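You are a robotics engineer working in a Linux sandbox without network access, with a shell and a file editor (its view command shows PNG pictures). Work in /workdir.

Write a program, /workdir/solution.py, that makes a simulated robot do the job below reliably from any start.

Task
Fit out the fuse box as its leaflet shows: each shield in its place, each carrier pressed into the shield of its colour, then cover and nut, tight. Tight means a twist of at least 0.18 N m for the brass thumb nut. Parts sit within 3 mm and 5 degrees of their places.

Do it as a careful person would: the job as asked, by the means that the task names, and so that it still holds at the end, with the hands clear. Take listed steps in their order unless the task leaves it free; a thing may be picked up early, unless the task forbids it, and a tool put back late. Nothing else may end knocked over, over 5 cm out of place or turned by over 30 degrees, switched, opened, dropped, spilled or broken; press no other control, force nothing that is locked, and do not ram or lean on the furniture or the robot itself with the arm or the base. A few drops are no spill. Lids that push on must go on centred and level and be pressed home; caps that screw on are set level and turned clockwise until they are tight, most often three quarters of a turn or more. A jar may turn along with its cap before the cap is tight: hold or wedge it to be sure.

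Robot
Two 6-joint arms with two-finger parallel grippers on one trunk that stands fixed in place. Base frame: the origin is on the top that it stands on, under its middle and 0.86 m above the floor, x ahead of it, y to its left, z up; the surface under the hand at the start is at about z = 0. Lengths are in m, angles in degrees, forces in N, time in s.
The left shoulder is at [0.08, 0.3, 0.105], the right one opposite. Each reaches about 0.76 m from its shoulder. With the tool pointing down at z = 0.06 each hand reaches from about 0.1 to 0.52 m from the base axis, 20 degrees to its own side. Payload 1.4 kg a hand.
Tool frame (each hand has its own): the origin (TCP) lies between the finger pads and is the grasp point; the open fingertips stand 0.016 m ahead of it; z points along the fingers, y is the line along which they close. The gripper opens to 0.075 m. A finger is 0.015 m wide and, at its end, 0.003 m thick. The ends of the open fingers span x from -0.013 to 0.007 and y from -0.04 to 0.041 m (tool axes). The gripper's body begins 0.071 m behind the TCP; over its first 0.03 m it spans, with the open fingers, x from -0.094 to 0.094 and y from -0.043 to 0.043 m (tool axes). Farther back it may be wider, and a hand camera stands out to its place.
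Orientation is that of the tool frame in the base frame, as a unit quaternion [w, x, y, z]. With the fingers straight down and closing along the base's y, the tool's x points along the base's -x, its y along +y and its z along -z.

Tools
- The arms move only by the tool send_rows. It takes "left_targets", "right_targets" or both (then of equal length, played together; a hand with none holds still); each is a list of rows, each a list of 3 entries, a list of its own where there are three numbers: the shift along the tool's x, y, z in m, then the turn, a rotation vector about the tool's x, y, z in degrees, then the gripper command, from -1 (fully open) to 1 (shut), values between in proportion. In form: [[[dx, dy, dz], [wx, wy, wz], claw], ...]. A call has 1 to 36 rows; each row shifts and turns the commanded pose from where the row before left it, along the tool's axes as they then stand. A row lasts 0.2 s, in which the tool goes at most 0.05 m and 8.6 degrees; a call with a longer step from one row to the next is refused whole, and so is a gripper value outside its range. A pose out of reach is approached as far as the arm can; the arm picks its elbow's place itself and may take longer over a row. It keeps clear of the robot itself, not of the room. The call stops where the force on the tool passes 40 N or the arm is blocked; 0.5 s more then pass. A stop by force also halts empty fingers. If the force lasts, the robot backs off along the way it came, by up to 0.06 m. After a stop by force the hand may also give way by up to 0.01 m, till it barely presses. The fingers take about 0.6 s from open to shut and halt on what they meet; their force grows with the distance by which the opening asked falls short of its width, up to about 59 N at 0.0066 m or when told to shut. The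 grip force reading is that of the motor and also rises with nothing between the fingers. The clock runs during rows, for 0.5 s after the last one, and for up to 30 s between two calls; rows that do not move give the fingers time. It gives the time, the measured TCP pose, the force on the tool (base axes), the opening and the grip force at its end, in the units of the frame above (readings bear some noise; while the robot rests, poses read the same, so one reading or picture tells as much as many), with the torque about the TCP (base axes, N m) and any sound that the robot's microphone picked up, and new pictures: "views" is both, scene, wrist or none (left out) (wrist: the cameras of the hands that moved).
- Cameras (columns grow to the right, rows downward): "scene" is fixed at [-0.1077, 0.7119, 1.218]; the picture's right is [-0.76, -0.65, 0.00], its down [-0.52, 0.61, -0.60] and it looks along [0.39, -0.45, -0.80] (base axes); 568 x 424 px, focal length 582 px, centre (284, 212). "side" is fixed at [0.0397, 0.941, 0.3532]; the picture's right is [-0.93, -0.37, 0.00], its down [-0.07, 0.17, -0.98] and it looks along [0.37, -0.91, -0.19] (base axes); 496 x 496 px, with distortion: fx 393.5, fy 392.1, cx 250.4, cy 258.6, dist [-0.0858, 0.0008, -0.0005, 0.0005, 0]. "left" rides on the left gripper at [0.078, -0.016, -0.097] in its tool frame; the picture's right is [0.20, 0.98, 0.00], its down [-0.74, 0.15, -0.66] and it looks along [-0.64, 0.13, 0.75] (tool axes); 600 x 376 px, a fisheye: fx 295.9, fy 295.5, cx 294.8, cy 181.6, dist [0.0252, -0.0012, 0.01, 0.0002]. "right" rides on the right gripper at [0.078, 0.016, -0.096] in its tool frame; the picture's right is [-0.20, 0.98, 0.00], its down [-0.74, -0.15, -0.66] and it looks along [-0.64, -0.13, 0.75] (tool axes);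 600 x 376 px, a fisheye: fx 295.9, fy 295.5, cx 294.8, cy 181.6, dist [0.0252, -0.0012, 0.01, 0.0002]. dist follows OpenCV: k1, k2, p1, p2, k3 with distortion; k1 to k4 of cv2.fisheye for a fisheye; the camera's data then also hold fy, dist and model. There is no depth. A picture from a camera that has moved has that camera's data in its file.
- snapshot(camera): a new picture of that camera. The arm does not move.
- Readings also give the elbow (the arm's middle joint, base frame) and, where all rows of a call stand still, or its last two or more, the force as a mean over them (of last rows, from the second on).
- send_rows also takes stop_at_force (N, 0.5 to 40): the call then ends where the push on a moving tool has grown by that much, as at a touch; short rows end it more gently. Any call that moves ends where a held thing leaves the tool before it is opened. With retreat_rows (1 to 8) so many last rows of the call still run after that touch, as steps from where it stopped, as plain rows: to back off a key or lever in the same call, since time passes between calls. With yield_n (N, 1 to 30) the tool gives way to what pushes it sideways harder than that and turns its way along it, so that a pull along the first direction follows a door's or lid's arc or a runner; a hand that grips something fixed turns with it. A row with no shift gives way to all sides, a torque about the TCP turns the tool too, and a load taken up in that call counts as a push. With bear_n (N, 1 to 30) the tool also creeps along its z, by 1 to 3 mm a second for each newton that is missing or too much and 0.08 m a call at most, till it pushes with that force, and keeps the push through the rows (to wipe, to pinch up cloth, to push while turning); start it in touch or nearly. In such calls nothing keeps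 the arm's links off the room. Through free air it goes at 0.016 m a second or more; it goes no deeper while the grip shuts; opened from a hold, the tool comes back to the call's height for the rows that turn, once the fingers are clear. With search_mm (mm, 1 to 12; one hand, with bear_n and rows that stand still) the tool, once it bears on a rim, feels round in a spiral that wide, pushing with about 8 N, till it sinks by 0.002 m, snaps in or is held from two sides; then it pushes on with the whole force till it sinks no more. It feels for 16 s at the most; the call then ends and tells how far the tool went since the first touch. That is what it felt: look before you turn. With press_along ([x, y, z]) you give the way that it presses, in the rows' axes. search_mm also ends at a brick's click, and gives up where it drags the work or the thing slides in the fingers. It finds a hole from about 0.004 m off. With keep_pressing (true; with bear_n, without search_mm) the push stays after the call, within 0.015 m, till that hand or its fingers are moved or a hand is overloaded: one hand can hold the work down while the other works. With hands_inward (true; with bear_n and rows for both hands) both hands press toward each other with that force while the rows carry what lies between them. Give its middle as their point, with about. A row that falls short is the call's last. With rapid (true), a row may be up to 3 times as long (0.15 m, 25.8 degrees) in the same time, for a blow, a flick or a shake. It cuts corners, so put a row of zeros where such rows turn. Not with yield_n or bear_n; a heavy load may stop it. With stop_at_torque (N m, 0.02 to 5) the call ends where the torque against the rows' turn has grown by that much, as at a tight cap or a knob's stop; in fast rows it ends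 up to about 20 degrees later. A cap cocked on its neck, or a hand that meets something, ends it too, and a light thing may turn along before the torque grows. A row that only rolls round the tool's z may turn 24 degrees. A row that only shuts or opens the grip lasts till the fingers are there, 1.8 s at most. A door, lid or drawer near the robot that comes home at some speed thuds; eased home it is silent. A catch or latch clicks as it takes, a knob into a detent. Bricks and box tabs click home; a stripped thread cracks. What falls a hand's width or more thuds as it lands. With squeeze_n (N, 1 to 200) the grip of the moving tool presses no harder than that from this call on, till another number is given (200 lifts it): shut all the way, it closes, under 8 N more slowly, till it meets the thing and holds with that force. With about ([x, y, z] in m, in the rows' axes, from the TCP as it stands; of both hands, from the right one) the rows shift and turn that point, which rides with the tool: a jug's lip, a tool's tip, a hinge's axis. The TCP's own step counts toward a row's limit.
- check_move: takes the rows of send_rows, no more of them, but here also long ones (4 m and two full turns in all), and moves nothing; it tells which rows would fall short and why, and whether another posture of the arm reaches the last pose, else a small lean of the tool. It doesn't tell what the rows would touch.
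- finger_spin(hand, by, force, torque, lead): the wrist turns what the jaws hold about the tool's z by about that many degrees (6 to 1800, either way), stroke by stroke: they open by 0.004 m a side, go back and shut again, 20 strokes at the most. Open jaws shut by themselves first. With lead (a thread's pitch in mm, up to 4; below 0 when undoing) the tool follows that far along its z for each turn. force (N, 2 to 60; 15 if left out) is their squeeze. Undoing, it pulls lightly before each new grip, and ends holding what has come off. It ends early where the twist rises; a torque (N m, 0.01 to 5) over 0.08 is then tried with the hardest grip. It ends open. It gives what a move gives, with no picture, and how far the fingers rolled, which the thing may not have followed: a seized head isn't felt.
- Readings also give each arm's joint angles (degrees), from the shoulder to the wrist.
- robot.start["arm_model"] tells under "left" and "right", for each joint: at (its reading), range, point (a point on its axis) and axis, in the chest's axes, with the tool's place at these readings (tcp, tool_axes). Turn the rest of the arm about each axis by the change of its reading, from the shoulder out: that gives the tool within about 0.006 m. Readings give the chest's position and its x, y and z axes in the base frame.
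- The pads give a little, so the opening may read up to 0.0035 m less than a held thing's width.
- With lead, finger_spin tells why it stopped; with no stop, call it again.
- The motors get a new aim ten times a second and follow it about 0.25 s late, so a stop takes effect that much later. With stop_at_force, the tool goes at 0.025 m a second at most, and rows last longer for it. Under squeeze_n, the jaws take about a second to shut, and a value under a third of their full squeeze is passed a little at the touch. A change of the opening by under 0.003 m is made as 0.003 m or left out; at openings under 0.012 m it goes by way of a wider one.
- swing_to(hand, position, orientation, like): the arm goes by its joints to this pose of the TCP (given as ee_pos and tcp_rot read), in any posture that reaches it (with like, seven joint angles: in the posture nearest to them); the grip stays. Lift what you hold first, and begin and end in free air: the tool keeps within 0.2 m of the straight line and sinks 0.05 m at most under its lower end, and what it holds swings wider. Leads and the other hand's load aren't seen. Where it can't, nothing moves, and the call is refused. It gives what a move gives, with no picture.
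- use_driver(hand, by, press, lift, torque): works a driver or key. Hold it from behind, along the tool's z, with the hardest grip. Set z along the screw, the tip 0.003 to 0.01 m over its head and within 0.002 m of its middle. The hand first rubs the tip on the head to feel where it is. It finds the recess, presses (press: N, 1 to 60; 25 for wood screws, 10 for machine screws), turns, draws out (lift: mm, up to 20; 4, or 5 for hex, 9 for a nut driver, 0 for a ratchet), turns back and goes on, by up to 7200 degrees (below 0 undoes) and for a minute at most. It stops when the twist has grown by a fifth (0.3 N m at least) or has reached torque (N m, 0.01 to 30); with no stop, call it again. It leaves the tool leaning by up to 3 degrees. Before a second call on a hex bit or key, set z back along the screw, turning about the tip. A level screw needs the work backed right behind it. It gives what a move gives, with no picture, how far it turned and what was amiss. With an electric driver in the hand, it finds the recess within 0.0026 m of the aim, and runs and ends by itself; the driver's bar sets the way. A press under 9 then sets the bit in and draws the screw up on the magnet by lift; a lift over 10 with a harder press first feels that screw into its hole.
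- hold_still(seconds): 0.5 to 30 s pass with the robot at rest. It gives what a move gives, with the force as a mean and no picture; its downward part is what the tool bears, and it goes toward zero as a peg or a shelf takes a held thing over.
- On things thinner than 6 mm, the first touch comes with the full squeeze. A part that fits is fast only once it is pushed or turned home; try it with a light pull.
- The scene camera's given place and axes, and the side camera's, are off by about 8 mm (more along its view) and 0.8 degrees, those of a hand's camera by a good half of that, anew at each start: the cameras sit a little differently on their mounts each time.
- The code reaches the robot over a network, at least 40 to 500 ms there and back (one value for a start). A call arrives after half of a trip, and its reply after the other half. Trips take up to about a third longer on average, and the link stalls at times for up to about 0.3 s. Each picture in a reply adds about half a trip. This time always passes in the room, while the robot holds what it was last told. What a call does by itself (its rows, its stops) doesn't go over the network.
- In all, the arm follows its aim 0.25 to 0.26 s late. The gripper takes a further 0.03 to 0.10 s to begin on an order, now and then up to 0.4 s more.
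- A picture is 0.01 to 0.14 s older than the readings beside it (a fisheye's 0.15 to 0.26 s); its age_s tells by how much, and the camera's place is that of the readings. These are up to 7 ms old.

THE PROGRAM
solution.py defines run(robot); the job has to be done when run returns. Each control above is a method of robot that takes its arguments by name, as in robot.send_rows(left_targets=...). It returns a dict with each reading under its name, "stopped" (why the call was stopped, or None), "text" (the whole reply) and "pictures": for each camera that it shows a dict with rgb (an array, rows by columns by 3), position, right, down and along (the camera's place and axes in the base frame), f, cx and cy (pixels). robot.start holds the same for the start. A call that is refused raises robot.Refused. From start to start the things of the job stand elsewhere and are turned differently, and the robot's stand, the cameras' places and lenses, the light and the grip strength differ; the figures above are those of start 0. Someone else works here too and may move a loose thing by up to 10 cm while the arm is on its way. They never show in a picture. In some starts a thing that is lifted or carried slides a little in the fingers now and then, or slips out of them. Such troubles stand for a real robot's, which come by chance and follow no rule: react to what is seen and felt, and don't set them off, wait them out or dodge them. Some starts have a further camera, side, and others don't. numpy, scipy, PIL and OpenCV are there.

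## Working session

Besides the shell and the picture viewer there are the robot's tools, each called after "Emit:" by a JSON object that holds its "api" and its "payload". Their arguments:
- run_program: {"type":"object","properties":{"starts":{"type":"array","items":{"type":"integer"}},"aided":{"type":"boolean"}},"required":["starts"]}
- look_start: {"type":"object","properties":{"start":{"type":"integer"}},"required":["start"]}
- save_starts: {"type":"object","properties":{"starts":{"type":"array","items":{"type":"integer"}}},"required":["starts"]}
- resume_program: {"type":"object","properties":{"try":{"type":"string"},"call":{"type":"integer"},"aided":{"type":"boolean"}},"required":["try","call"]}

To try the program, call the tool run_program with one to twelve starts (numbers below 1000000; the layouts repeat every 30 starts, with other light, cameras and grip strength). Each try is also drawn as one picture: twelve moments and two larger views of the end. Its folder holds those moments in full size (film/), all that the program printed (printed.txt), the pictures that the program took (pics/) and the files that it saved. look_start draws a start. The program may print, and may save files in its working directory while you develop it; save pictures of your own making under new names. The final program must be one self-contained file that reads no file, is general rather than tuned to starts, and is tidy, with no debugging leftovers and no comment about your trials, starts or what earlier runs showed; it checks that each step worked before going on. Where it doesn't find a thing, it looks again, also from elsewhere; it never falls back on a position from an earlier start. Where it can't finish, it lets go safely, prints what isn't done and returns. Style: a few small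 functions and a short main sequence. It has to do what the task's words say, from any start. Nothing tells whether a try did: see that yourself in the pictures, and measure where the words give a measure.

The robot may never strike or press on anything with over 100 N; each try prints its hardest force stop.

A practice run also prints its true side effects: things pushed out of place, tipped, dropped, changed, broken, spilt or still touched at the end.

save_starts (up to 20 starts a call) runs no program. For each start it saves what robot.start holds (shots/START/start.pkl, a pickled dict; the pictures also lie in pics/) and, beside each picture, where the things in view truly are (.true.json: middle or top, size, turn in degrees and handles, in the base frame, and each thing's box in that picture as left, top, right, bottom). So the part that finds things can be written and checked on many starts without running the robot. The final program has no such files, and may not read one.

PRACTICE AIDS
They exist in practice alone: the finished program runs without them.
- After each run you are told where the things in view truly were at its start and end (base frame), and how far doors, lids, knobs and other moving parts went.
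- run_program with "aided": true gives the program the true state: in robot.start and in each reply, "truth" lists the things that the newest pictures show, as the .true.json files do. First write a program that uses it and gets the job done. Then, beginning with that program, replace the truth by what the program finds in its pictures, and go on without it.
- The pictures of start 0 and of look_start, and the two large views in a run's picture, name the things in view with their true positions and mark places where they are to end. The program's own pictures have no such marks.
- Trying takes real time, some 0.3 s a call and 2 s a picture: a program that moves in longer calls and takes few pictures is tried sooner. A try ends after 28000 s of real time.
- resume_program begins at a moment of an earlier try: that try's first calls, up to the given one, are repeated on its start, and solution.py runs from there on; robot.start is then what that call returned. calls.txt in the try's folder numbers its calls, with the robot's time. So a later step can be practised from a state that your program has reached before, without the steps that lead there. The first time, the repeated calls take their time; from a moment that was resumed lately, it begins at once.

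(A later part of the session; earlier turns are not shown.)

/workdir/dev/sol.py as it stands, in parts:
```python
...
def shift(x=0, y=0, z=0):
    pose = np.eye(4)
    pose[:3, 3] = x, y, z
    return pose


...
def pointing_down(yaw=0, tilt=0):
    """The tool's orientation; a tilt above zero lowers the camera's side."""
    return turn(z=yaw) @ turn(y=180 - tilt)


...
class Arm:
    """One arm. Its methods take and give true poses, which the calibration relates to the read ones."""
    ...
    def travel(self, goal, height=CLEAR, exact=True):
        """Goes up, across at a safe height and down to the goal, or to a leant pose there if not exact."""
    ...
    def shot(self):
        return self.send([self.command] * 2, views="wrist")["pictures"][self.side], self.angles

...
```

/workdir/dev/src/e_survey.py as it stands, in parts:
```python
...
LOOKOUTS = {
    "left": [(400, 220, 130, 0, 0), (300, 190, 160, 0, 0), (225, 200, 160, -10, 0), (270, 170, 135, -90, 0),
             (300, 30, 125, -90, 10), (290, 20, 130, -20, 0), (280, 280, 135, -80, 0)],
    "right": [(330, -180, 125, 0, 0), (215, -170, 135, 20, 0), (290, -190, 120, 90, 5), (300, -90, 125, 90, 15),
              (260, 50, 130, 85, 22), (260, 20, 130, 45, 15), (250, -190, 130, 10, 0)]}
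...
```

```bash
cd /workdir; ls; ls dev dev/src runs; wc -l dev/src/*.py
```

```text
dev
pics
runs
shots
solution.py
start0
dev:
D.pkl
D2.pkl
G.pkl
__pycache__
base0.py
base1.py
build.sh
cal_005_start10.pkl
cal_005_start4.pkl
cam.py
common.py
e1.py
e2.py
fit.py
geo.py
geo2.py
harness.py
kin.py
mont.py
replay.py
sheet.py
sheet0.png
sheet1.png
sheet2.png
sheet3.png
sheet4.png
sol.py
src
t.png
t1.py
t10.py
t11.py
t12.py
t13.py
t14.py
t15.py
t16.py
t2.png
t2.py
t3.py
t4.py
t5.py
t6.py
t7.py
t8.py
t9.py
t_005_start3.png
t_carrier.png
t_shield.png
x1.py

dev/src:
a_poses.py
b_shapes.py
c_view.py
d_arm.py
e_survey.py

runs:
003_start0
004_start0
004_start11
004_start3
005_start10
005_start3
005_start4
   75 dev/src/a_poses.py
  122 dev/src/b_shapes.py
  172 dev/src/c_view.py
  160 dev/src/d_arm.py
  100 dev/src/e_survey.py
  629 total
```

```bash
cd /workdir/dev; cat src/a_poses.py src/b_shapes.py src/c_view.py
```

```text
"""Fits out the fuse box: six shields, six carriers, the cover and the thumb nut.

Lengths are in mm, angles in degrees, and poses are 4 x 4 matrices. Parts are measured by fitting
their edges to the hand cameras' pictures. The left hand cannot reach the carrier tray, so the right
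hand stands each carrier loosely in the last way, and the left hand takes it on from there.
"""
from collections import namedtuple

import cv2
import numpy as np
from numpy.linalg import inv, norm
from scipy.optimize import least_squares
from scipy.spatial.transform import Rotation

# The leaflet: each way's colour and its distance from the stud, left to right, label in front.
WAYS = [("red", -95), ("yellow", -62), ("white", -29), ("blue", 29), ("red", 62), ("white", 95)]
DECK = 34       # height of the base's deck
TRAY = 4        # height of a tray's floor
TIP = 16        # fingertips ahead of the tool's origin
OPEN = 75       # widest opening of the fingers
CLEAR = 100     # height at which things pass over the stud


class Stuck(Exception):
    """A step that could not be done."""


# ---------------------------------------------------------------- poses

def shift(x=0, y=0, z=0):
    pose = np.eye(4)
    pose[:3, 3] = x, y, z
    return pose


def turn(x=0, y=0, z=0):
    pose = np.eye(4)
    pose[:3, :3] = cv2.Rodrigues(np.radians([x, y, z]))[0]
    return pose


def twist(step):
    return shift(*step[:3]) @ turn(*step[3:])


def between(start, end):
    """The shift and turn that lead from one pose to another, in the axes of the first."""
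    step = inv(start) @ end
    return np.r_[step[:3, 3], Rotation.from_matrix(step[:3, :3]).as_rotvec(degrees=True)]


def apply(pose, points):
    return points @ pose[:3, :3].T + pose[:3, 3]


def heading(pose):
    return np.degrees(np.arctan2(pose[1, 0], pose[0, 0]))


def flat(x, y, z, yaw):
    return shift(x, y, z) @ turn(z=yaw)


def level(pose):
    return flat(*pose[:3, 3], heading(pose))


def apart(a, b):
    return norm(a[:2, 3] - b[:2, 3])


def pointing_down(yaw=0, tilt=0):
    """The tool's orientation; a tilt above zero lowers the camera's side."""
    return turn(z=yaw) @ turn(y=180 - tilt)


# ---------------------------------------------------------------- what the things look like

class Shape:
    """Points on a thing's edges, boxes that may hide them, and a sketch of its top."""

    def __init__(self, size=None, floor=0, sketch=None, mix=(1, 1, 1), cell=1.4, yaws=(0,)):
        self.size, self.floor = size, floor
        self.sketch, self.mix, self.cell, self.yaws = sketch, mix, cell, yaws
        self.edges = np.zeros((0, 12))
        self.boxes = np.zeros((0, 2, 3))

    def point(self, at, along, across, sign=0, weight=1, radius=0):
        """Sign 1: brighter on the side that across points to; -1: darker; 0: either."""
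        row = [*at, *along / norm(along), *across / norm(across), sign, weight, radius]
        self.edges = np.vstack([self.edges, row])

    def line(self, a, b, across, count, **style):
        for at in np.linspace(a, b, count + 2)[1:-1]:
            self.point(at, np.subtract(b, a), np.array(across), **style)

    def rect(self, x, y, z, dx, dy, counts, up=0, **style):
        for k in (-1, 1):
            self.line((x - dx, y + k * dy, z), (x + dx, y + k * dy, z), (0, k, up), counts[0], **style)
            self.line((x + k * dx, y - dy, z), (x + k * dx, y + dy, z), (k, 0, up), counts[1], **style)

    def ring(self, y, z, size, count, **style):
        for angle in np.arange(count) * 2 * np.pi / count:
            out = np.array([np.cos(angle), np.sin(angle), 0])
            self.point(size * out + (0, y, z), np.cross((0, 0, 1), out), out, **style)

    def solid(self, x, y, bottom, top, dx, dy):
        self.boxes = np.vstack([self.boxes, [[[x - dx, y - dy, bottom], [x + dx, y + dy, top]]]])

    def block(self, bottom, counts, **style):
        dx, dy, top = self.size
        self.solid(0, 0, bottom, top, dx, dy)
        self.rect(0, 0, bottom, dx, dy, counts, -1, **style)
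        self.rect(0, 0, top, dx, dy, counts, 1, **style)
        for i, j in ((-1, -1), (-1, 1), (1, -1), (1, 1)):
            self.line((i * dx, j * dy, bottom), (i * dx, j * dy, top), (i, j, 0), counts[2], **style)

    def corners(self):
        dx, dy, top = self.size
        return np.array([(x, y, z) for x in (-dx, dx) for y in (-dy, dy) for z in (0, top)])


def within(x, y, dx, dy):
    return (abs(x) < dx) & (abs(y) < dy)


def base_shape():
    """The origin is on the deck at the stud; x runs along the ways and the label lies at -y."""
    base = Shape((135, 80, 0), DECK, cell=3, yaws=range(-130, -49, 5), sketch=lambda x, y: (
        within(x, y + 51.4, 118, 16) + 0.5 * ~within(x, y + 15, 131, 60), within(x, y + 15, 142, 70)))
    base.solid(0, -15.2, -22, 0, 124.7, 52.2)
    base.rect(0, -15, 0, 124.6, 52.1, (40, 20), weight=0.5)
    base.rect(0, -51.4, 0.4, 117.8, 15.8, (50, 10), sign=-1)
    for k in (-1, 1):
        base.solid(0, k * 25.8, 0, 4, 114, 0.8)
        for rib in (12.5, 45.5, 78.5, 111.5):
            base.solid(k * rib, 0, 0, 4, 1, 25)
        for _, x in WAYS:
            base.rect(x, k * 12.35, 0.3, 1.5, 4.95, (1, 3), sign=1)
            base.rect(x, k * 12.35, 0.3, 3.95, 4.95, (2, 3), sign=-1, weight=0.6)
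    base.solid(0, 0, 0, 42.5, 7, 7)
    base.solid(0, 0, 0, 54, 3, 3)
    return base


def shield_shape():
    shield = Shape((13, 23, 12), TRAY, yaws=range(-180, 0, 10), sketch=lambda x, y: (
        ~within(x, abs(y) - 12, 2.2, 5.5), within(x, y, 10.5, 20.5)))
    shield.block(0, (6, 10, 2))
    for k in (-1, 1):
        shield.rect(0, k * 12, 12, 2.15, 5.45, (2, 4), sign=1)
    return shield


def carrier_shape():
    carrier = Shape((12, 22, 47), TRAY + 1, yaws=range(-180, 0, 10), sketch=lambda x, y: (
        np.hypot(x, abs(y) - 13.5) > 2.8, within(x, abs(y) - 13.5, 9.5, 6.5)))
    carrier.block(22, (6, 10, 5), radius=2)
    for k in (-1, 1):
        carrier.ring(k * 13.5, 47, 2.7, 10)
    return carrier


def cover_shape():
    cover = Shape((114.5, 29.3, 44.5), 0, mix=(0, 0, 3), cell=3, yaws=range(-180, 0, 6), sketch=lambda x, y: (
        within(x, y, 114.5, 29.5) & (np.hypot(x, y) > 4), within(x, y, 126, 41)))
    cover.block(0, (40, 12, 8))
    cover.ring(0, 44.5, 4.3, 16, sign=1, weight=2)
    return cover


def nut_shape():
    nut = Shape((12.6, 12.6, 14), TRAY, mix=(3, 0, -3), sketch=lambda x, y: (
        (np.hypot(x, y) > 3.3) * (0.5 + 0.5 * (np.hypot(x, y) < 12.6)), np.hypot(x, y) < 16))
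    nut.solid(0, 0, 0, 14, 11, 11)
    nut.ring(0, 14, 12.6, 28)
    nut.ring(0, 14, 3.3, 12, sign=1)
    return nut


def fingers_shape(opening):
    fingers = Shape()
    for k in (-1, 1):
        y = k * (opening / 2 + 0.4)
        fingers.line((6.9, y + k * 2.8, 14), (6.9, y + k * 6.3, -6), (0, k, 0), 12, sign=1)
        fingers.line((6.9, y + k * 8.2, -14), (6.9, y + k * 19.1, -40), (0, k, 0), 12, sign=1, weight=0.5)
        fingers.line((-6.8, y, 14), (-35.5, y, -25), (-1, 0, 0), 14, sign=1)
        fingers.line((6.9, y + k * 0.7, 15), (6.9, y + k * 1.7, 15), (0, 0, 1), 2, sign=1, weight=2)
        fingers.line((6.9, y, 15), (-6.8, y, 15), (0, 0, 1), 3, sign=1)
    return fingers


FINGER = np.array([(7, 0, 16), (7, 3, 16), (-7, 0, 16), (-7, 3, 16), (7, 7, -6), (7, 20, -40),
                   (6, 25, -60), (7, 0, -60), (-51, 0, -45), (-60, 0, -60)])
BASE, SHIELD, CARRIER, COVER, NUT = base_shape(), shield_shape(), carrier_shape(), cover_shape(), nut_shape()
NAMES = {BASE: "base", SHIELD: "shield", CARRIER: "carrier", COVER: "cover", NUT: "nut"}


# ---------------------------------------------------------------- measuring in a picture

GAMMA = 2
Fit = namedtuple("Fit", "pose score count firmness")


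def contrast(change, sign):
    """How strong an edge is, from the change of the three colours across it."""
    return np.where(sign == 0, np.sqrt((change ** 2).mean(-1)), np.maximum(0, sign * change.mean(-1)))


def sample(picture, spots, method=cv2.INTER_LINEAR, border=cv2.BORDER_REPLICATE):
    return cv2.remap(picture, spots.astype(np.float32), None, method, borderMode=border)


def behind(boxes, points, eye, skin):
    """Which points lie behind one of the boxes, each shrunk by skin, as seen from the eye."""
    ray = (eye - points)[:, None] + 1e-9
    a = (boxes[:, 0] + skin - points[:, None]) / ray
    b = (boxes[:, 1] - skin - points[:, None]) / ray
    enter, leave = np.minimum(a, b).max(-1), np.maximum(a, b).min(-1)
    return ((leave > enter) & (leave > 0) & (enter < 1)).any(1)


class View:
    """A fisheye picture and the pose of its camera."""

    def __init__(self, picture, pose):
        self.light = cv2.GaussianBlur(np.float32(picture["rgb"] / 255) ** GAMMA, (0, 0), 0.6)
        self.rgb = 255 * self.light ** (1 / GAMMA)
        self.focal = np.array([picture["f"], picture["fy"]])
        self.centre = np.array([picture["cx"], picture["cy"]])
        self.lens = picture["dist"]
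        self.pose = pose
        self.free = np.zeros(self.rgb.shape[:2], np.uint8)
        self.free[4:-4, 4:-4] = 1
        self.blockers = []

    def project(self, pose, points):
        local = apply(inv(self.pose) @ pose, points)
        off_axis = np.hypot(local[..., 0], local[..., 1]) + 1e-9
        angle = np.minimum(np.arctan2(off_axis, local[..., 2]), 1.4)
        radius = angle * np.polyval([*self.lens[::-1], 1], angle ** 2)
        return local[..., :2] * (radius / off_axis)[..., None] * self.focal + self.centre

    def blank(self, pose, points):
        """Leaves out the part of the picture that a convex thing covers."""
        hull = cv2.convexHull(self.project(pose, points).astype(np.int32))
        cv2.fillConvexPoly(self.free, hull, 0)
        cv2.polylines(self.free, [hull], True, 0, 7)

    def in_sight(self, pose, points):
        seen = sample(self.free, self.project(pose, points)[None], cv2.INTER_NEAREST)[0] > 0
        for shape, place in self.blockers:
            local = inv(place)
            seen &= ~behind(shape.boxes, apply(local @ pose, points), (local @ self.pose)[:3, 3], -1.2)
        return seen

    def outline(self, shape, pose):
        """The edge points in sight: their rows, pixels, normals and the pixels' change with the pose."""
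        eye = (inv(pose) @ self.pose)[:3, 3]
        points = shape.edges[:, :3]
        edges = shape.edges[self.in_sight(pose, points) & ~behind(shape.boxes, points, eye, 0.4)]
        points = edges[:, :3]
        pixels = self.project(pose, points)
        slope = np.stack([self.project(pose, points + 0.01 * axis) - pixels for axis in np.eye(3)], 1) / 0.01
        normals = np.einsum("nk,nkj->nj", edges[:, 3:6], slope) @ [[0, -1], [1, 0]]
        normals /= norm(normals, axis=1)[:, None] + 1e-9
        push = np.einsum("nkj,nj->nk", slope, normals)
        across = (push * edges[:, 6:9]).sum(1)
        side = np.where(across < 0, -1, 1)[:, None]
        normals, push = normals * side, push * side
        rounding = edges[:, 11] * np.maximum(0, np.sqrt(2) * abs(across) - norm(push, axis=1))
        change = np.hstack([push, np.radians(np.cross(points, push))])
        return edges, pixels - normals * rounding[:, None], normals, change

    def nearest_edges(self, pixels, normals, signs, reach):
        """How far along each normal the likeliest edge lies, and its contrast."""
        steps = np.arange(-reach - 1, reach + 1.01, 0.5)
        light = sample(self.light, pixels[:, None] + steps[:, None] * normals[:, None], cv2.INTER_CUBIC)
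        colours = light * 255 / GAMMA * (abs(light.mean(1, keepdims=True)) + 0.002) ** (1 / GAMMA - 1)
        strength = contrast(colours[:, 2:] - colours[:, :-2], signs[:, None])
        before, here, after, steps = strength[:, :-2], strength[:, 1:-1], strength[:, 2:], steps[2:-2]
        merit = here * ((here >= before) & (here > after)) * np.exp(-0.85 * (steps / reach) ** 2)
        best = np.arange(len(pixels)), merit.argmax(1)
        bend = np.minimum(before[best] - 2 * here[best] + after[best], -1e-6)
        nudge = np.clip(0.25 * (before[best] - after[best]) / bend, -0.25, 0.25)
        return steps[best[1]] + nudge, here[best] * (merit[best] > 0)

    def sweep(self, shape, pose, span, yaws):
        """The best of the poses that shift the shape by up to span pixels and turn it by one of the yaws."""
        smooth = cv2.GaussianBlur(self.rgb, (0, 0), 0.8)
        slopes = np.dstack([cv2.Sobel(smooth, -1, 1, 0), cv2.Sobel(smooth, -1, 0, 1)]) * self.free[..., None] / 8
        steps = np.arange(-span, span + 0.1, 1.5)
        moves = np.stack(np.meshgrid(steps, steps), -1).reshape(-1, 2)
        best, best_merit = pose, 0
        for turned in (pose @ turn(z=yaw) for yaw in yaws):
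            edges, pixels, normals, _ = (part[::len(part) // 160 + 1] for part in self.outline(shape, turned))
            if len(edges) < 12:
                continue
            found = sample(slopes.astype(np.float32), pixels[:, None] + moves, cv2.INTER_NEAREST)
            nx, ny = normals.astype(np.float32).T[..., None, None]
            across, along = found[..., :3] * nx + found[..., 3:] * ny, found[..., :3] * ny - found[..., 3:] * nx
            strength = np.maximum(0, contrast(across, edges[:, 9:10]) - np.sqrt((along ** 2).mean(-1)))
            merit = edges[:, 10] @ (strength / (strength + 8)) / edges[:, 10].sum()
            if merit.max() > best_merit:
                middle = edges[:, :3].mean(0)
                sideways = turned[:3, :3].T @ self.pose[:3, :2]
                slope = self.project(turned, middle + sideways.T) - self.project(turned, middle)
                best = turned @ shift(*sideways @ np.linalg.solve(slope.T, moves[merit.argmax()]))
                best_merit = merit.max()
        return best

    def fit(self, shape, guess, doubt, span=0, yaws=(0,)):
        """Fits the shape's edges; doubt tells how far the pose may lie from the guess on its six axes."""
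        pose = self.sweep(shape, guess, span, yaws) if span else guess
        prior = np.diag(1 / np.square(doubt))
        for reach in (5, 4, 3, 3, 2, 2, 2):
            edges, pixels, normals, change = self.outline(shape, pose)
            if len(edges) < 12:
                return Fit(guess, 0, 0, None)
            gaps, strength = self.nearest_edges(pixels, normals, edges[:, 9], reach)
            trust = weights = edges[:, 10] * strength ** 2 / (strength ** 2 + 36)
            back = between(pose, guess)
            for _ in range(4):
                firmness = change.T @ (change * weights[:, None])
                step = np.linalg.solve(firmness + prior, change.T @ (weights * gaps) + prior @ back)
                weights = trust / (1 + ((gaps - change @ step) / (0.35 * reach)) ** 2) ** 2
            pose = pose @ twist(step)
        return Fit(pose, weights.sum() / edges[:, 10].sum(), len(edges), firmness)

    def candidates(self, shape, floor):
        """Poses on that floor where the picture, seen as from above, is like the shape's sketch."""
        steps = np.arange(-200, 200, shape.cell)
        x, y = np.meshgrid(*(self.pose[:2, 3] + 160 * self.pose[:2, 2])[:, None] + steps)
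        pixels = self.project(np.eye(4), np.dstack([x, y, np.full_like(x, floor + shape.size[2])]))
        seen = np.float32(sample(self.free, pixels, cv2.INTER_NEAREST))
        grey = sample(self.rgb @ np.float32(shape.mix) / 3, pixels) * seen
        half = int((norm(shape.size[:2]) + 8) / shape.cell)
        grid = np.dstack(np.meshgrid(*[shape.cell * np.arange(-half, half + 1)] * 2, [0]))
        likeness = []
        for yaw in shape.yaws:
            sketch, area = np.float32(shape.sketch(*apply(turn(z=-yaw), grid)[..., :2].transpose(2, 0, 1)))
            sketch = cv2.GaussianBlur(sketch, (0, 0), 0.7) * area
            pairs = (seen, area), (grey, area), (grey ** 2, area), (seen, sketch), (seen, sketch ** 2), (grey, sketch)
            count, total, squares, drawn, drawn_squares, product = (
                cv2.filter2D(a, -1, b, borderType=cv2.BORDER_CONSTANT) for a, b in pairs)
            count = np.maximum(count, 1)
            spread = (squares - total ** 2 / count + 9 * count) * (drawn_squares - drawn ** 2 / count)
            match = (product - total * drawn / count) / np.sqrt(np.maximum(spread, 1))
            likeness.append((abs(match) if shape is CARRIER else match) * np.minimum(1, count / area.sum() + 0.2))
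        best, yaws = np.max(likeness, 0), np.array(shape.yaws)[np.argmax(likeness, 0)]
        peaks = np.argwhere((best == cv2.dilate(best, np.ones((15, 15)))) & (best > 0.5))
        peaks = sorted(map(tuple, peaks), key=lambda peak: -best[peak])[:12 if shape in (SHIELD, CARRIER) else 4]
        return [flat(x[peak], y[peak], floor, yaws[peak]) for peak in peaks]

    def colour(self, shape, pose):
        """The colour of a shield or carrier, from its top or, as that may glare, from the side that shows."""
        dx, dy, top = shape.size
        eye = (inv(pose) @ self.pose)[:3, 3]
        spread = np.linspace(-0.7, 0.7, 9)
        faces = [[(x * dx, y * dy, top) for x in (-0.6, 0.6) for y in spread],
                 [(np.sign(eye[0]) * dx, y * dy, top - 5) for y in spread] if abs(eye[0]) > abs(eye[1]) else
                 [(x * dx, np.sign(eye[1]) * dy, top - 5) for x in spread]]
        for points, palest in zip(map(np.array, faces), (0.62, 0.42)):
            colours = sample(self.rgb, self.project(pose, points)[None])[0][self.in_sight(pose, points)]
            red, green, blue = np.median(colours, 0) if len(colours) else (1, 1, 1)
            if min(red, green, blue) < palest * max(red, green, blue):
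                return "blue" if blue > red else "red" if green - blue < 0.35 * (red - blue) else "yellow"
        return "white"
```

```bash
cd /workdir/dev; cat src/d_arm.py src/e_survey.py; cat build.sh harness.py x1.py
```

```text
# ---------------------------------------------------------------- the arms

def camera_pose(picture):
    axes = np.transpose([picture["right"], picture["down"], picture["along"]])
    return shift(*1000 * np.array(picture["position"])) @ turn(*Rotation.from_matrix(axes).as_rotvec(degrees=True))


class Arm:
    """One arm. Its methods take and give true poses, which the calibration relates to the read ones."""

    def __init__(self, robot, side):
        self.robot, self.side = robot, side
        model, chest = robot.start["arm_model"][side], np.array(robot.start["chest position"])
        joints = [k for k, (low, high) in enumerate(model["range"]) if low < high]
        self.zero, self.limits, self.axes, points = (np.array(model[key])[joints]
                                                     for key in ("at", "range", "axis", "point"))
        self.limits += (1.5, -1.5)
        self.limits[2, 0] = 20
        self.axes /= norm(self.axes, axis=1)[:, None]
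        self.points = 1000 * (points + chest)
        axes = Rotation.from_matrix(np.transpose(model["tool_axes"])).as_rotvec(degrees=True)
        self.zero_pose = shift(*1000 * (model["tcp"] + chest)) @ turn(*axes)
        self.error = np.zeros(11)       # six joint offsets, sag of shoulder and elbow, turn of the camera
        self.angles = self.zero
        self.note(robot.start)
        self.command, self.opening = self.read, OPEN
        self.mount = inv(self.read) @ camera_pose(robot.start["pictures"][side])
        self.load = None                # the thing held; self.grasp is its pose in the tool's frame

    def note(self, reply):
        position, (w, x, y, z) = reply[self.side + "_ee_pos"], reply[self.side + "_tcp_rot"]
        self.read = shift(*1000 * np.array(position)) @ turn(*Rotation.from_quat([x, y, z, w]).as_rotvec(degrees=True))
        self.angles = self.solve(self.read, self.angles)
        self.width = 1000 * reply[self.side + "_grip_width"]
        self.force = np.array(reply[self.side + "_contact_force"])
        return reply

    def chain(self, angles):
        """The tool's pose at these joint angles, and each joint's axis and place."""
        pose, axes, points = np.eye(4), [], []
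        for axis, point, angle in zip(self.axes, self.points, angles - self.zero):
            axes.append(pose[:3, :3] @ axis)
            points.append(apply(pose, point))
            pose = pose @ shift(*point) @ turn(*axis * angle) @ shift(*-point)
        return pose @ self.zero_pose, np.array(axes), np.array(points)

    def solve(self, goal, angles):
        """The joint angles for a pose, whatever their limits; nan where it is too far away."""
        for _ in range(30):
            pose, axes, points = self.chain(angles)
            gap = (between(pose, goal).reshape(2, 3) @ pose[:3, :3].T).ravel()
            if norm(gap) < 0.01:
                return angles
            change = np.hstack([np.radians(np.cross(axes, pose[:3, 3] - points)), axes]).T
            step = np.linalg.solve(change.T @ change + 1e-3 * np.eye(6), change.T @ gap)
            angles = angles + step * min(1, 20 / abs(step).max())
        return np.full(6, np.nan)

    def allows(self, angles):
        return bool(np.all((self.limits[:, 0] < angles) & (angles < self.limits[:, 1])))

    def offsets(self, angles):
        points = self.chain(angles)[2]
        levers = norm(points[3, :2] - points[1:3, :2], axis=1) / 400
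        return self.error[:6] + np.r_[0, self.error[6:8] * levers, 0, 0, 0]

    def pose(self, angles=None):
        """The tool's true pose."""
        angles = self.angles if angles is None else angles
        return self.chain(angles + self.offsets(angles))[0]

    def aim(self, goal):
        """The joint readings that put the tool truly at the goal."""
        angles = self.solve(goal, self.zero)
        return angles if np.isnan(angles[0]) else angles - self.offsets(angles - self.error[:6])

    def reaches(self, *goals):
        return all(self.allows(self.aim(goal)) for goal in goals)

    def plan(self, goals, pace):
        """The commanded pose after each row of a straight path through the goals; None if out of reach."""
        poses, angles = [self.command], self.angles
        for goal in map(self.aim, goals):
            if not self.allows(goal):
                return None
            start = poses[-1]
            step = between(start, self.chain(goal)[0])
            count = int(max(norm(step[:3]) / pace, norm(step[3:]) / 8)) + 1
            for share in np.linspace(0, 1, count + 1)[1:]:
                poses.append(start @ twist(share * step))
                angles = self.solve(poses[-1], angles)
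                if not self.allows(angles):
                    return None
            poses.append(poses[-1])
        return poses

    def send(self, poses, **options):
        claw = 1 - 2 * self.opening / OPEN
        steps = [between(a, b) for a, b in zip(poses, poses[1:])]
        rows = [[(step[:3] / 1000).tolist(), step[3:].tolist(), claw] for step in steps]
        while rows:
            reply = self.note(self.robot.send_rows(**{self.side + "_targets": rows[:36]}, **options))
            rows = [] if reply["stopped"] else rows[36:]
        self.command = self.read if reply["stopped"] or "bear_n" in options else poses[-1]
        return reply

    def move(self, *goals, pace=30, **options):
        poses = self.plan(goals, pace)
        if poses is None:
            raise Stuck(f"the {self.side} hand does not reach {np.round(goals[-1][:3, 3])}")
        return self.send(poses, **options)

    def grip(self, opening, **options):
        self.opening = opening
        return self.send([self.command] * 3, **options)

    def raised(self, pose, lean, height):
        """The pose lifted till all that hangs below is at that height, and leant outward to spare the wrist."""
        points = FINGER[:4] if self.load is None else apply(self.grasp, self.load.shape.corners())
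        middle = apply(pose, points).mean(0)
        out = middle - self.points[0]
        axis = np.array([out[1], -out[0], 0]) / norm(out[:2])
        pose = shift(*middle) @ turn(*lean * axis) @ shift(*-middle) @ pose
        return shift(z=max(0, height - apply(pose, points)[:, 2].min())) @ pose

    def travel(self, goal, height=CLEAR, exact=True):
        """Goes up, across at a safe height and down to the goal, or to a leant pose there if not exact."""
        for lean in range(0, 45, 4):
            path = [self.raised(self.pose(), lean, height), self.raised(goal, lean, height)] + [goal] * exact
            poses = self.plan(path, 35)
            if poses is not None:
                if self.send(poses)["stopped"]:
                    raise Stuck(f"the {self.side} arm was stopped on its way")
                return
        raise Stuck(f"the {self.side} hand finds no way to {np.round(goal[:3, 3])}")

    def camera(self, angles):
        return self.pose(angles) @ shift(z=TIP) @ turn(*self.error[8:]) @ shift(z=-TIP) @ self.mount

    def shot(self):
        return self.send([self.command] * 2, views="wrist")["pictures"][self.side], self.angles

    def look(self, shot=None):
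        """A view through the hand's camera, without the gripper's own parts."""
        picture, angles = shot or self.shot()
        view = View(picture, self.camera(angles))
        view.free[-45:] = 0
        for k in (-1, 1):
            view.blank(self.pose(angles), (FINGER + (0, self.width / 2, 0)) * (1, k, 1))
        return view

    def find_fingers(self, shots):
        """Corrects the camera's place on the hand from the fingers' outline in the mean of the pictures."""
        view = View({**shots[0][0], "rgb": np.mean([picture["rgb"] for picture, _ in shots], 0)}, self.mount)
        fingers = fingers_shape(self.width)
        starts = [view.sweep(fingers, shift(*depth * self.mount[:3, 2]), 27, (0,)) for depth in (-10, -5, 0, 5, 10)]
        fits = [view.fit(fingers, start, (8, 8, 8, 0.4, 0.4, 0.4)) for start in starts]
        self.mount = inv(max(fits, key=lambda fit: fit.score).pose) @ self.mount


# ---------------------------------------------------------------- finding the things

# Where each hand first looks from: x, y, z, yaw, tilt.
LOOKOUTS = {
    "left": [(400, 220, 130, 0, 0), (300, 190, 160, 0, 0), (225, 200, 160, -10, 0), (270, 170, 135, -90, 0),
             (300, 30, 125, -90, 10), (290, 20, 130, -20, 0), (280, 280, 135, -80, 0)],
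    "right": [(330, -180, 125, 0, 0), (215, -170, 135, 20, 0), (290, -190, 120, 90, 5), (300, -90, 125, 90, 15),
              (260, 50, 130, 85, 22), (260, 20, 130, 45, 15), (250, -190, 130, 10, 0)]}
ARM_DOUBT = np.array([0.7, 1.5, 1.5, 2.5, 2.5, 2.5, 1, 1, 0.3, 0.3, 0.3])
ROUGH = (12, 12, 12, 3, 3, 6)       # how far a thing may lie from its guess, before the calibration
FINE = (5, 5, 1.5, 0.5, 0.5, 5)     # and after it

Sighting = namedtuple("Sighting", "shape colour fit")


class Thing:
    def __init__(self, shape, colour, pose):
        self.shape, self.colour, self.pose = shape, colour, pose

    def __str__(self):
        return f"{self.colour} {NAMES[self.shape]}".strip()


def measure(view, shape, guess, doubt, span):
    """A sighting of such a thing near the guess, or None."""
    fit = view.fit(shape, guess, doubt, span, (-4, -2, 0, 2, 4))
    fit = view.fit(shape, fit.pose, doubt)
    if fit.score > 0.5 and fit.count > 0.35 * len(shape.edges):
        return Sighting(shape, view.colour(shape, fit.pose) if shape in (SHIELD, CARRIER) else "", fit)
    return None


def sightings(view, doubt, shapes=NAMES):
    """The things that a view shows; of two that claim the same spot, the better fit stays."""
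    found = [seen for shape in shapes for guess in view.candidates(shape, shape.floor)
             if (seen := measure(view, shape, guess, doubt, 18 if shape in (BASE, COVER) else 4))]
    spots = [view.project(seen.fit.pose, np.array([0, 0, seen.shape.size[2]])) for seen in found]
    return [seen for seen, spot in zip(found, spots) if not any(
        other.fit.score > seen.fit.score and (norm(spot - at) < 12 or seen.shape is other.shape in (BASE, COVER))
        for other, at in zip(found, spots))]


def gather(records):
    """Groups the sightings by thing; each record is an arm, its joint angles, the view and a sighting."""
    groups = {}
    for arm, angles, view, seen in sorted(records, key=lambda record: -record[3].fit.score):
        relative = inv(view.pose) @ seen.fit.pose
        pose = arm.camera(angles) @ relative
        near = (thing for thing in groups if thing.shape is seen.shape
                and apart(thing.pose, pose) < (70 if seen.shape in (BASE, COVER) else 30))
        thing = next(near, Thing(seen.shape, seen.colour, flat(*pose[:2, 3], seen.shape.floor, heading(pose))))
        groups.setdefault(thing, []).append((arm, tuple(angles), relative, seen))
    for thing, group in groups.items():
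        colours = [seen.colour for *_, seen in group]
        thing.colour = max(colours, key=lambda colour: colours.count(colour) * (1 if colour == "white" else 2))
    return groups


def calibrate(arms, groups):
    """Solves for the arms' errors and the things' places, given that all things stand upright."""
    terms = []
    for thing, group in groups.items():
        for arm, angles, relative, seen in group:
            ray = np.r_[inv(relative)[:3, 3], 0, 0, 0]
            spread = (inv(2 * seen.fit.firmness + 1e-4 * np.eye(6)) + np.outer(ray, ray) * 0.007 ** 2
                      + np.diag([1.2, 1.2, 1.2, 0.3, 0.3, 0.3]) ** 2)
            terms.append((thing, (arm, angles), relative, inv(np.linalg.cholesky(spread))))

    def misfits(unknowns):
        errors = unknowns[:22].reshape(2, 11)
        arms[0].error, arms[1].error = errors
        for thing, (x, y, yaw) in zip(groups, unknowns[22:].reshape(-1, 3)):
            thing.pose = flat(x, y, thing.shape.floor, yaw)
        cameras = {(arm, angles): arm.camera(np.array(angles)) for arm, angles in {term[1] for term in terms}}
        gaps = [weight @ between(thing.pose, cameras[shot] @ relative) for thing, shot, relative, weight in terms]
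        return np.r_[np.ravel([gap / (1 + gap @ gap / 8) ** 0.35 for gap in gaps]), (errors / ARM_DOUBT).ravel()]

    places = np.ravel([[*thing.pose[:2, 3], heading(thing.pose)] for thing in groups])
    misfits(least_squares(misfits, np.r_[arms[0].error, arms[1].error, places], ftol=1e-3, max_nfev=15).x)


def survey(arms):
    """Looks the table over with both hands, calibrates them on what they see, and returns the things."""
    shots = []
    for arm in arms:
        for x, y, z, yaw, tilt in LOOKOUTS[arm.side]:
            arm.travel(shift(x, y, z) @ pointing_down(yaw, tilt), exact=False)
            shots.append((arm, arm.shot()))
        arm.find_fingers([shot for taker, shot in shots if taker is arm])
    groups = gather([(arm, shot[1], view, seen) for arm, shot in shots for view in [arm.look(shot)]
                     for seen in sightings(view, ROUGH)])
    calibrate(arms, groups)
    groups = gather([(arm, shot[1], view, seen) for arm, shot in shots for view in [arm.look(shot)] for thing in groups
                     if norm(thing.pose[:3, 3] - view.pose[:3, 3]) < 320
                     and (seen := measure(view, thing.shape, thing.pose, ROUGH, 6))])
    groups = {thing: group for thing, group in groups.items() if sum(g[3].fit.score - 0.47 for g in group) > 0.25}
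    calibrate(arms, groups)
    return list(groups)

#!/bin/sh
# build.sh [experiment.py] : library -> dev/sol.py ; practice program -> solution.py
cd /workdir/dev
cat src/*.py > sol.py
cat sol.py $1 harness.py > ../solution.py
# practice only: records every call of the robot
import pickle as _pickle, time as _time, traceback as _tb
class Recorder:
    def __init__(s,robot):
        s._r=robot;s.start=robot.start;s.Refused=robot.Refused;s.log=[('start',{},robot.start)]
    def __getattr__(s,name):
        f=getattr(s._r,name)
        def call(**k):
            r=f(**k);s.log.append((name,k,r));return r
        return call
    def save(s):
        out=[]
        for name,k,r in s.log:
            r=dict(r)
            if name!='start': r['pictures']={c:{a:b for a,b in p.items() if a!='rgb'} for c,p in r.get('pictures',{}).items()}
            out.append((name,k,r))
        _pickle.dump(out,open('log.pkl','wb'))
_main=run
def run(robot):
    rec=Recorder(robot);t=_time.time()
    try: _main(rec)
    except Exception: _tb.print_exc()
    finally: rec.save();print('calls',len(rec.log),'cpu',round(_time.process_time()),'real',round(_time.time()-t))
def run(robot):
    arms=[Arm(robot,'left'),Arm(robot,'right')]
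    for arm in arms:
        for x, y, z, yaw, tilt in LOOKOUTS[arm.side]:
            arm.travel(shift(x, y, z) @ pointing_down(yaw, tilt), exact=False)
            arm.shot()
    r=robot.snapshot(camera='left');print(r.keys())
    L=arms[0]
    for k in range(3):
        p=L.command@shift(3,2,-1)
        x,y,z,w=Rotation.from_matrix(p[:3,:3]).as_quat()
        r=L.note(robot.swing_to(hand='left',position=(p[:3,3]/1000).tolist(),orientation=[w,x,y,z]));L.command=p
        print(r['time'],between(p,L.read).round(1),r['stopped'])
        for j in range(2): r=L.send([p]*4);print('  ',r['time'],between(p,L.read).round(1))
```

View /workdir/start0/pics/000_scene.png

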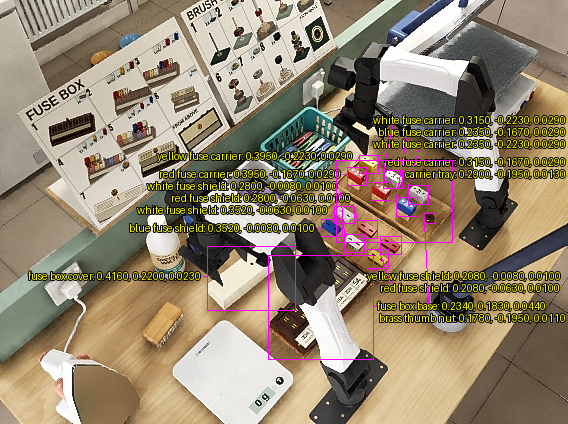

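```bash
cd /workdir/dev; cat replay.py common.py t12.py; ls ../runs/005_start3 ../runs/005_start3/pics | head -40; cat ../start0/pics/000_scene.true.json 2>/dev/null | head -50
```

```text
import pickle,cv2,os,numpy as np
class End(Exception): pass
def load_log(run):
    d=f'/workdir/runs/{run}';L=pickle.load(open(d+'/log.pkl','rb'))
    files=sorted(f for f in os.listdir(d+'/pics') if f.endswith('.png') and not f.startswith('000'))
    k=0
    for name,kw,r in L[1:]:
        for c in sorted(r['pictures']):
            assert files[k].endswith(c+'.png'),(files[k],c)
            r['pictures'][c]['file']=f'{d}/pics/{files[k]}';k+=1
    return L
def with_rgb(r):
    r=dict(r);r['pictures']={c:({**p,'rgb':cv2.imread(p['file'])[...,::-1].copy()} if 'file' in p else p) for c,p in r['pictures'].items()};return r
class Replay:
    Refused=End
    def __init__(s,run): s.L=load_log(run);s.start=s.L[0][2];s.k=0
    def __getattr__(s,name):
        def call(**k):
            s.k+=1
            if s.k>=len(s.L): raise End('log ended')
            n,kw,r=s.L[s.k]
            if n!=name or set(kw)!=set(k): raise End(f'call {s.k}: {n} {list(kw)} in the log, {name} {list(k)} now')
            return with_rgb(r)
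        return call
def draw(view,items,z=2,g=0.7):
    im=cv2.resize((255*(view.rgb.clip(0,255)/255.)**g).astype(np.uint8),None,fx=z,fy=z,interpolation=cv2.INTER_CUBIC)
    for it in items:
        S,T=it[:2];px=view.outline(S,T)[1]
        for u in (px+0.5)*z-0.5: cv2.circle(im,tuple(np.rint(u*16).astype(int)),int(5*z+3),(0,255,0),-1,cv2.LINE_AA,4)
        if len(it)>2 and len(px): cv2.putText(im,it[2],tuple((px.min(0)*z).astype(int)),0,0.45,(255,0,255),1)
    return im
def sheet(ims,cols,out='/workdir/dev/t.png'):
    H=max(a.shape[0] for a in ims);W=max(a.shape[1] for a in ims);S=np.zeros((-(-len(ims)//cols)*H,cols*W,3),np.uint8)
    for k,a in enumerate(ims): S[k//cols*H:k//cols*H+a.shape[0],k%cols*W:k%cols*W+a.shape[1]]=a
    cv2.imwrite(out,S[...,::-1])
import sys,time,sol
from sol import *
from replay import *
np.set_printoptions(precision=1,suppress=True,linewidth=200)
def true_things(L,upto=None):
    d={}
    for _,_,r in L[:upto]:
        for x in r.get('truth',[]):
            for S,n in NAMES.items():
                if x['name'].split()[-1]==n:
                    T=flat(x['centre'][0]*1000,x['centre'][1]*1000,S.floor,x['yaw'])@shift(y=13.5*(S is BASE))
                    d.setdefault((x['name'],round(x['centre'][0],2),round(x['centre'][1],2)),Thing(S,x['name'].split()[0] if S in(SHIELD,CARRIER) else '',T))
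    return list(d.values())
def survey_shots(run):
    R=Replay(run);arms=[Arm(R,'left'),Arm(R,'right')];out=[]
    for arm in arms:
        shots=[]
        for n,k,r in R.L[1:]:
            if arm.side in r['pictures'] and n=='send_rows' and len(shots)<7:
                r=arm.note(with_rgb(r));shots.append((r['pictures'][arm.side],arm.angles))
        arm.m0=arm.mount;arm.find_fingers(shots);out+=[(arm,s) for s in shots]
    return R,arms,out
from common import *
for run in sys.argv[1:]:
    R=Replay(run);arms=[Arm(R,'left'),Arm(R,'right')];m0=[a.mount for a in arms];ims=[]
    old=calibrate;TT=true_things(R.L,30)
    def spy(arms,groups):
        t=time.time();old(arms,groups);print('cal %.1f'%(time.time()-t),arms[0].error,arms[1].error)
        for th,g in groups.items():
            c=[x for x in TT if x.shape is th.shape and x.colour==th.colour]
            x=min(c,key=lambda x:apart(x.pose,th.pose)) if c else th
            r=np.array([between(th.pose,a.camera(np.array(q))@rel) for a,q,rel,s in g])
            if spy.n: print('   %-15s'%th,(th.pose-x.pose)[:2,3],'%.1f'%(heading(th.pose)-heading(x.pose)),'n',len(g),'rms',np.sqrt((r*r).mean(0)),' '.join('%s%s%.2f'%(a.side[0],s.colour[:1].upper(),s.fit.score) for a,q,rel,s in g))
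            elif apart(th.pose,x.pose)>25: print('   ghost',th,th.pose[:2,3],len(g))
        spy.n+=1
    spy.n=0;sol.calibrate=spy;t=time.time()
    things=survey(arms);print(run,'time',time.time()-t,len(things))
../runs/005_start3:
calls.txt
film
film.png
log.pkl
pics
printed.txt
solution.py

../runs/005_start3/pics:
000_left.json
000_left.png
000_right.json
000_right.png
000_scene.json
000_scene.png
000_side.json
000_side.png
002_left.json
002_left.png
004_left.json
004_left.png
007_left.json
007_left.png
010_left.json
010_left.png
012_left.json
012_left.png
015_left.json
015_left.png
017_left.json
017_left.png
020_right.json
020_right.png
022_right.json
022_right.png
025_right.json
025_right.png
027_right.json
027_right.png
```

```bash
cd /workdir/dev; cat > x1.py <<'E'
def run(robot):
    arms=[Arm(robot,'left'),Arm(robot,'right')]
    for arm in arms:
        for x, y, z, yaw, tilt in LOOKOUTS[arm.side]:
            arm.travel(shift(x, y, z) @ pointing_down(yaw, tilt), exact=False)
            arm.shot()
E
./build.sh x1.py
```

```text
(no output)
```

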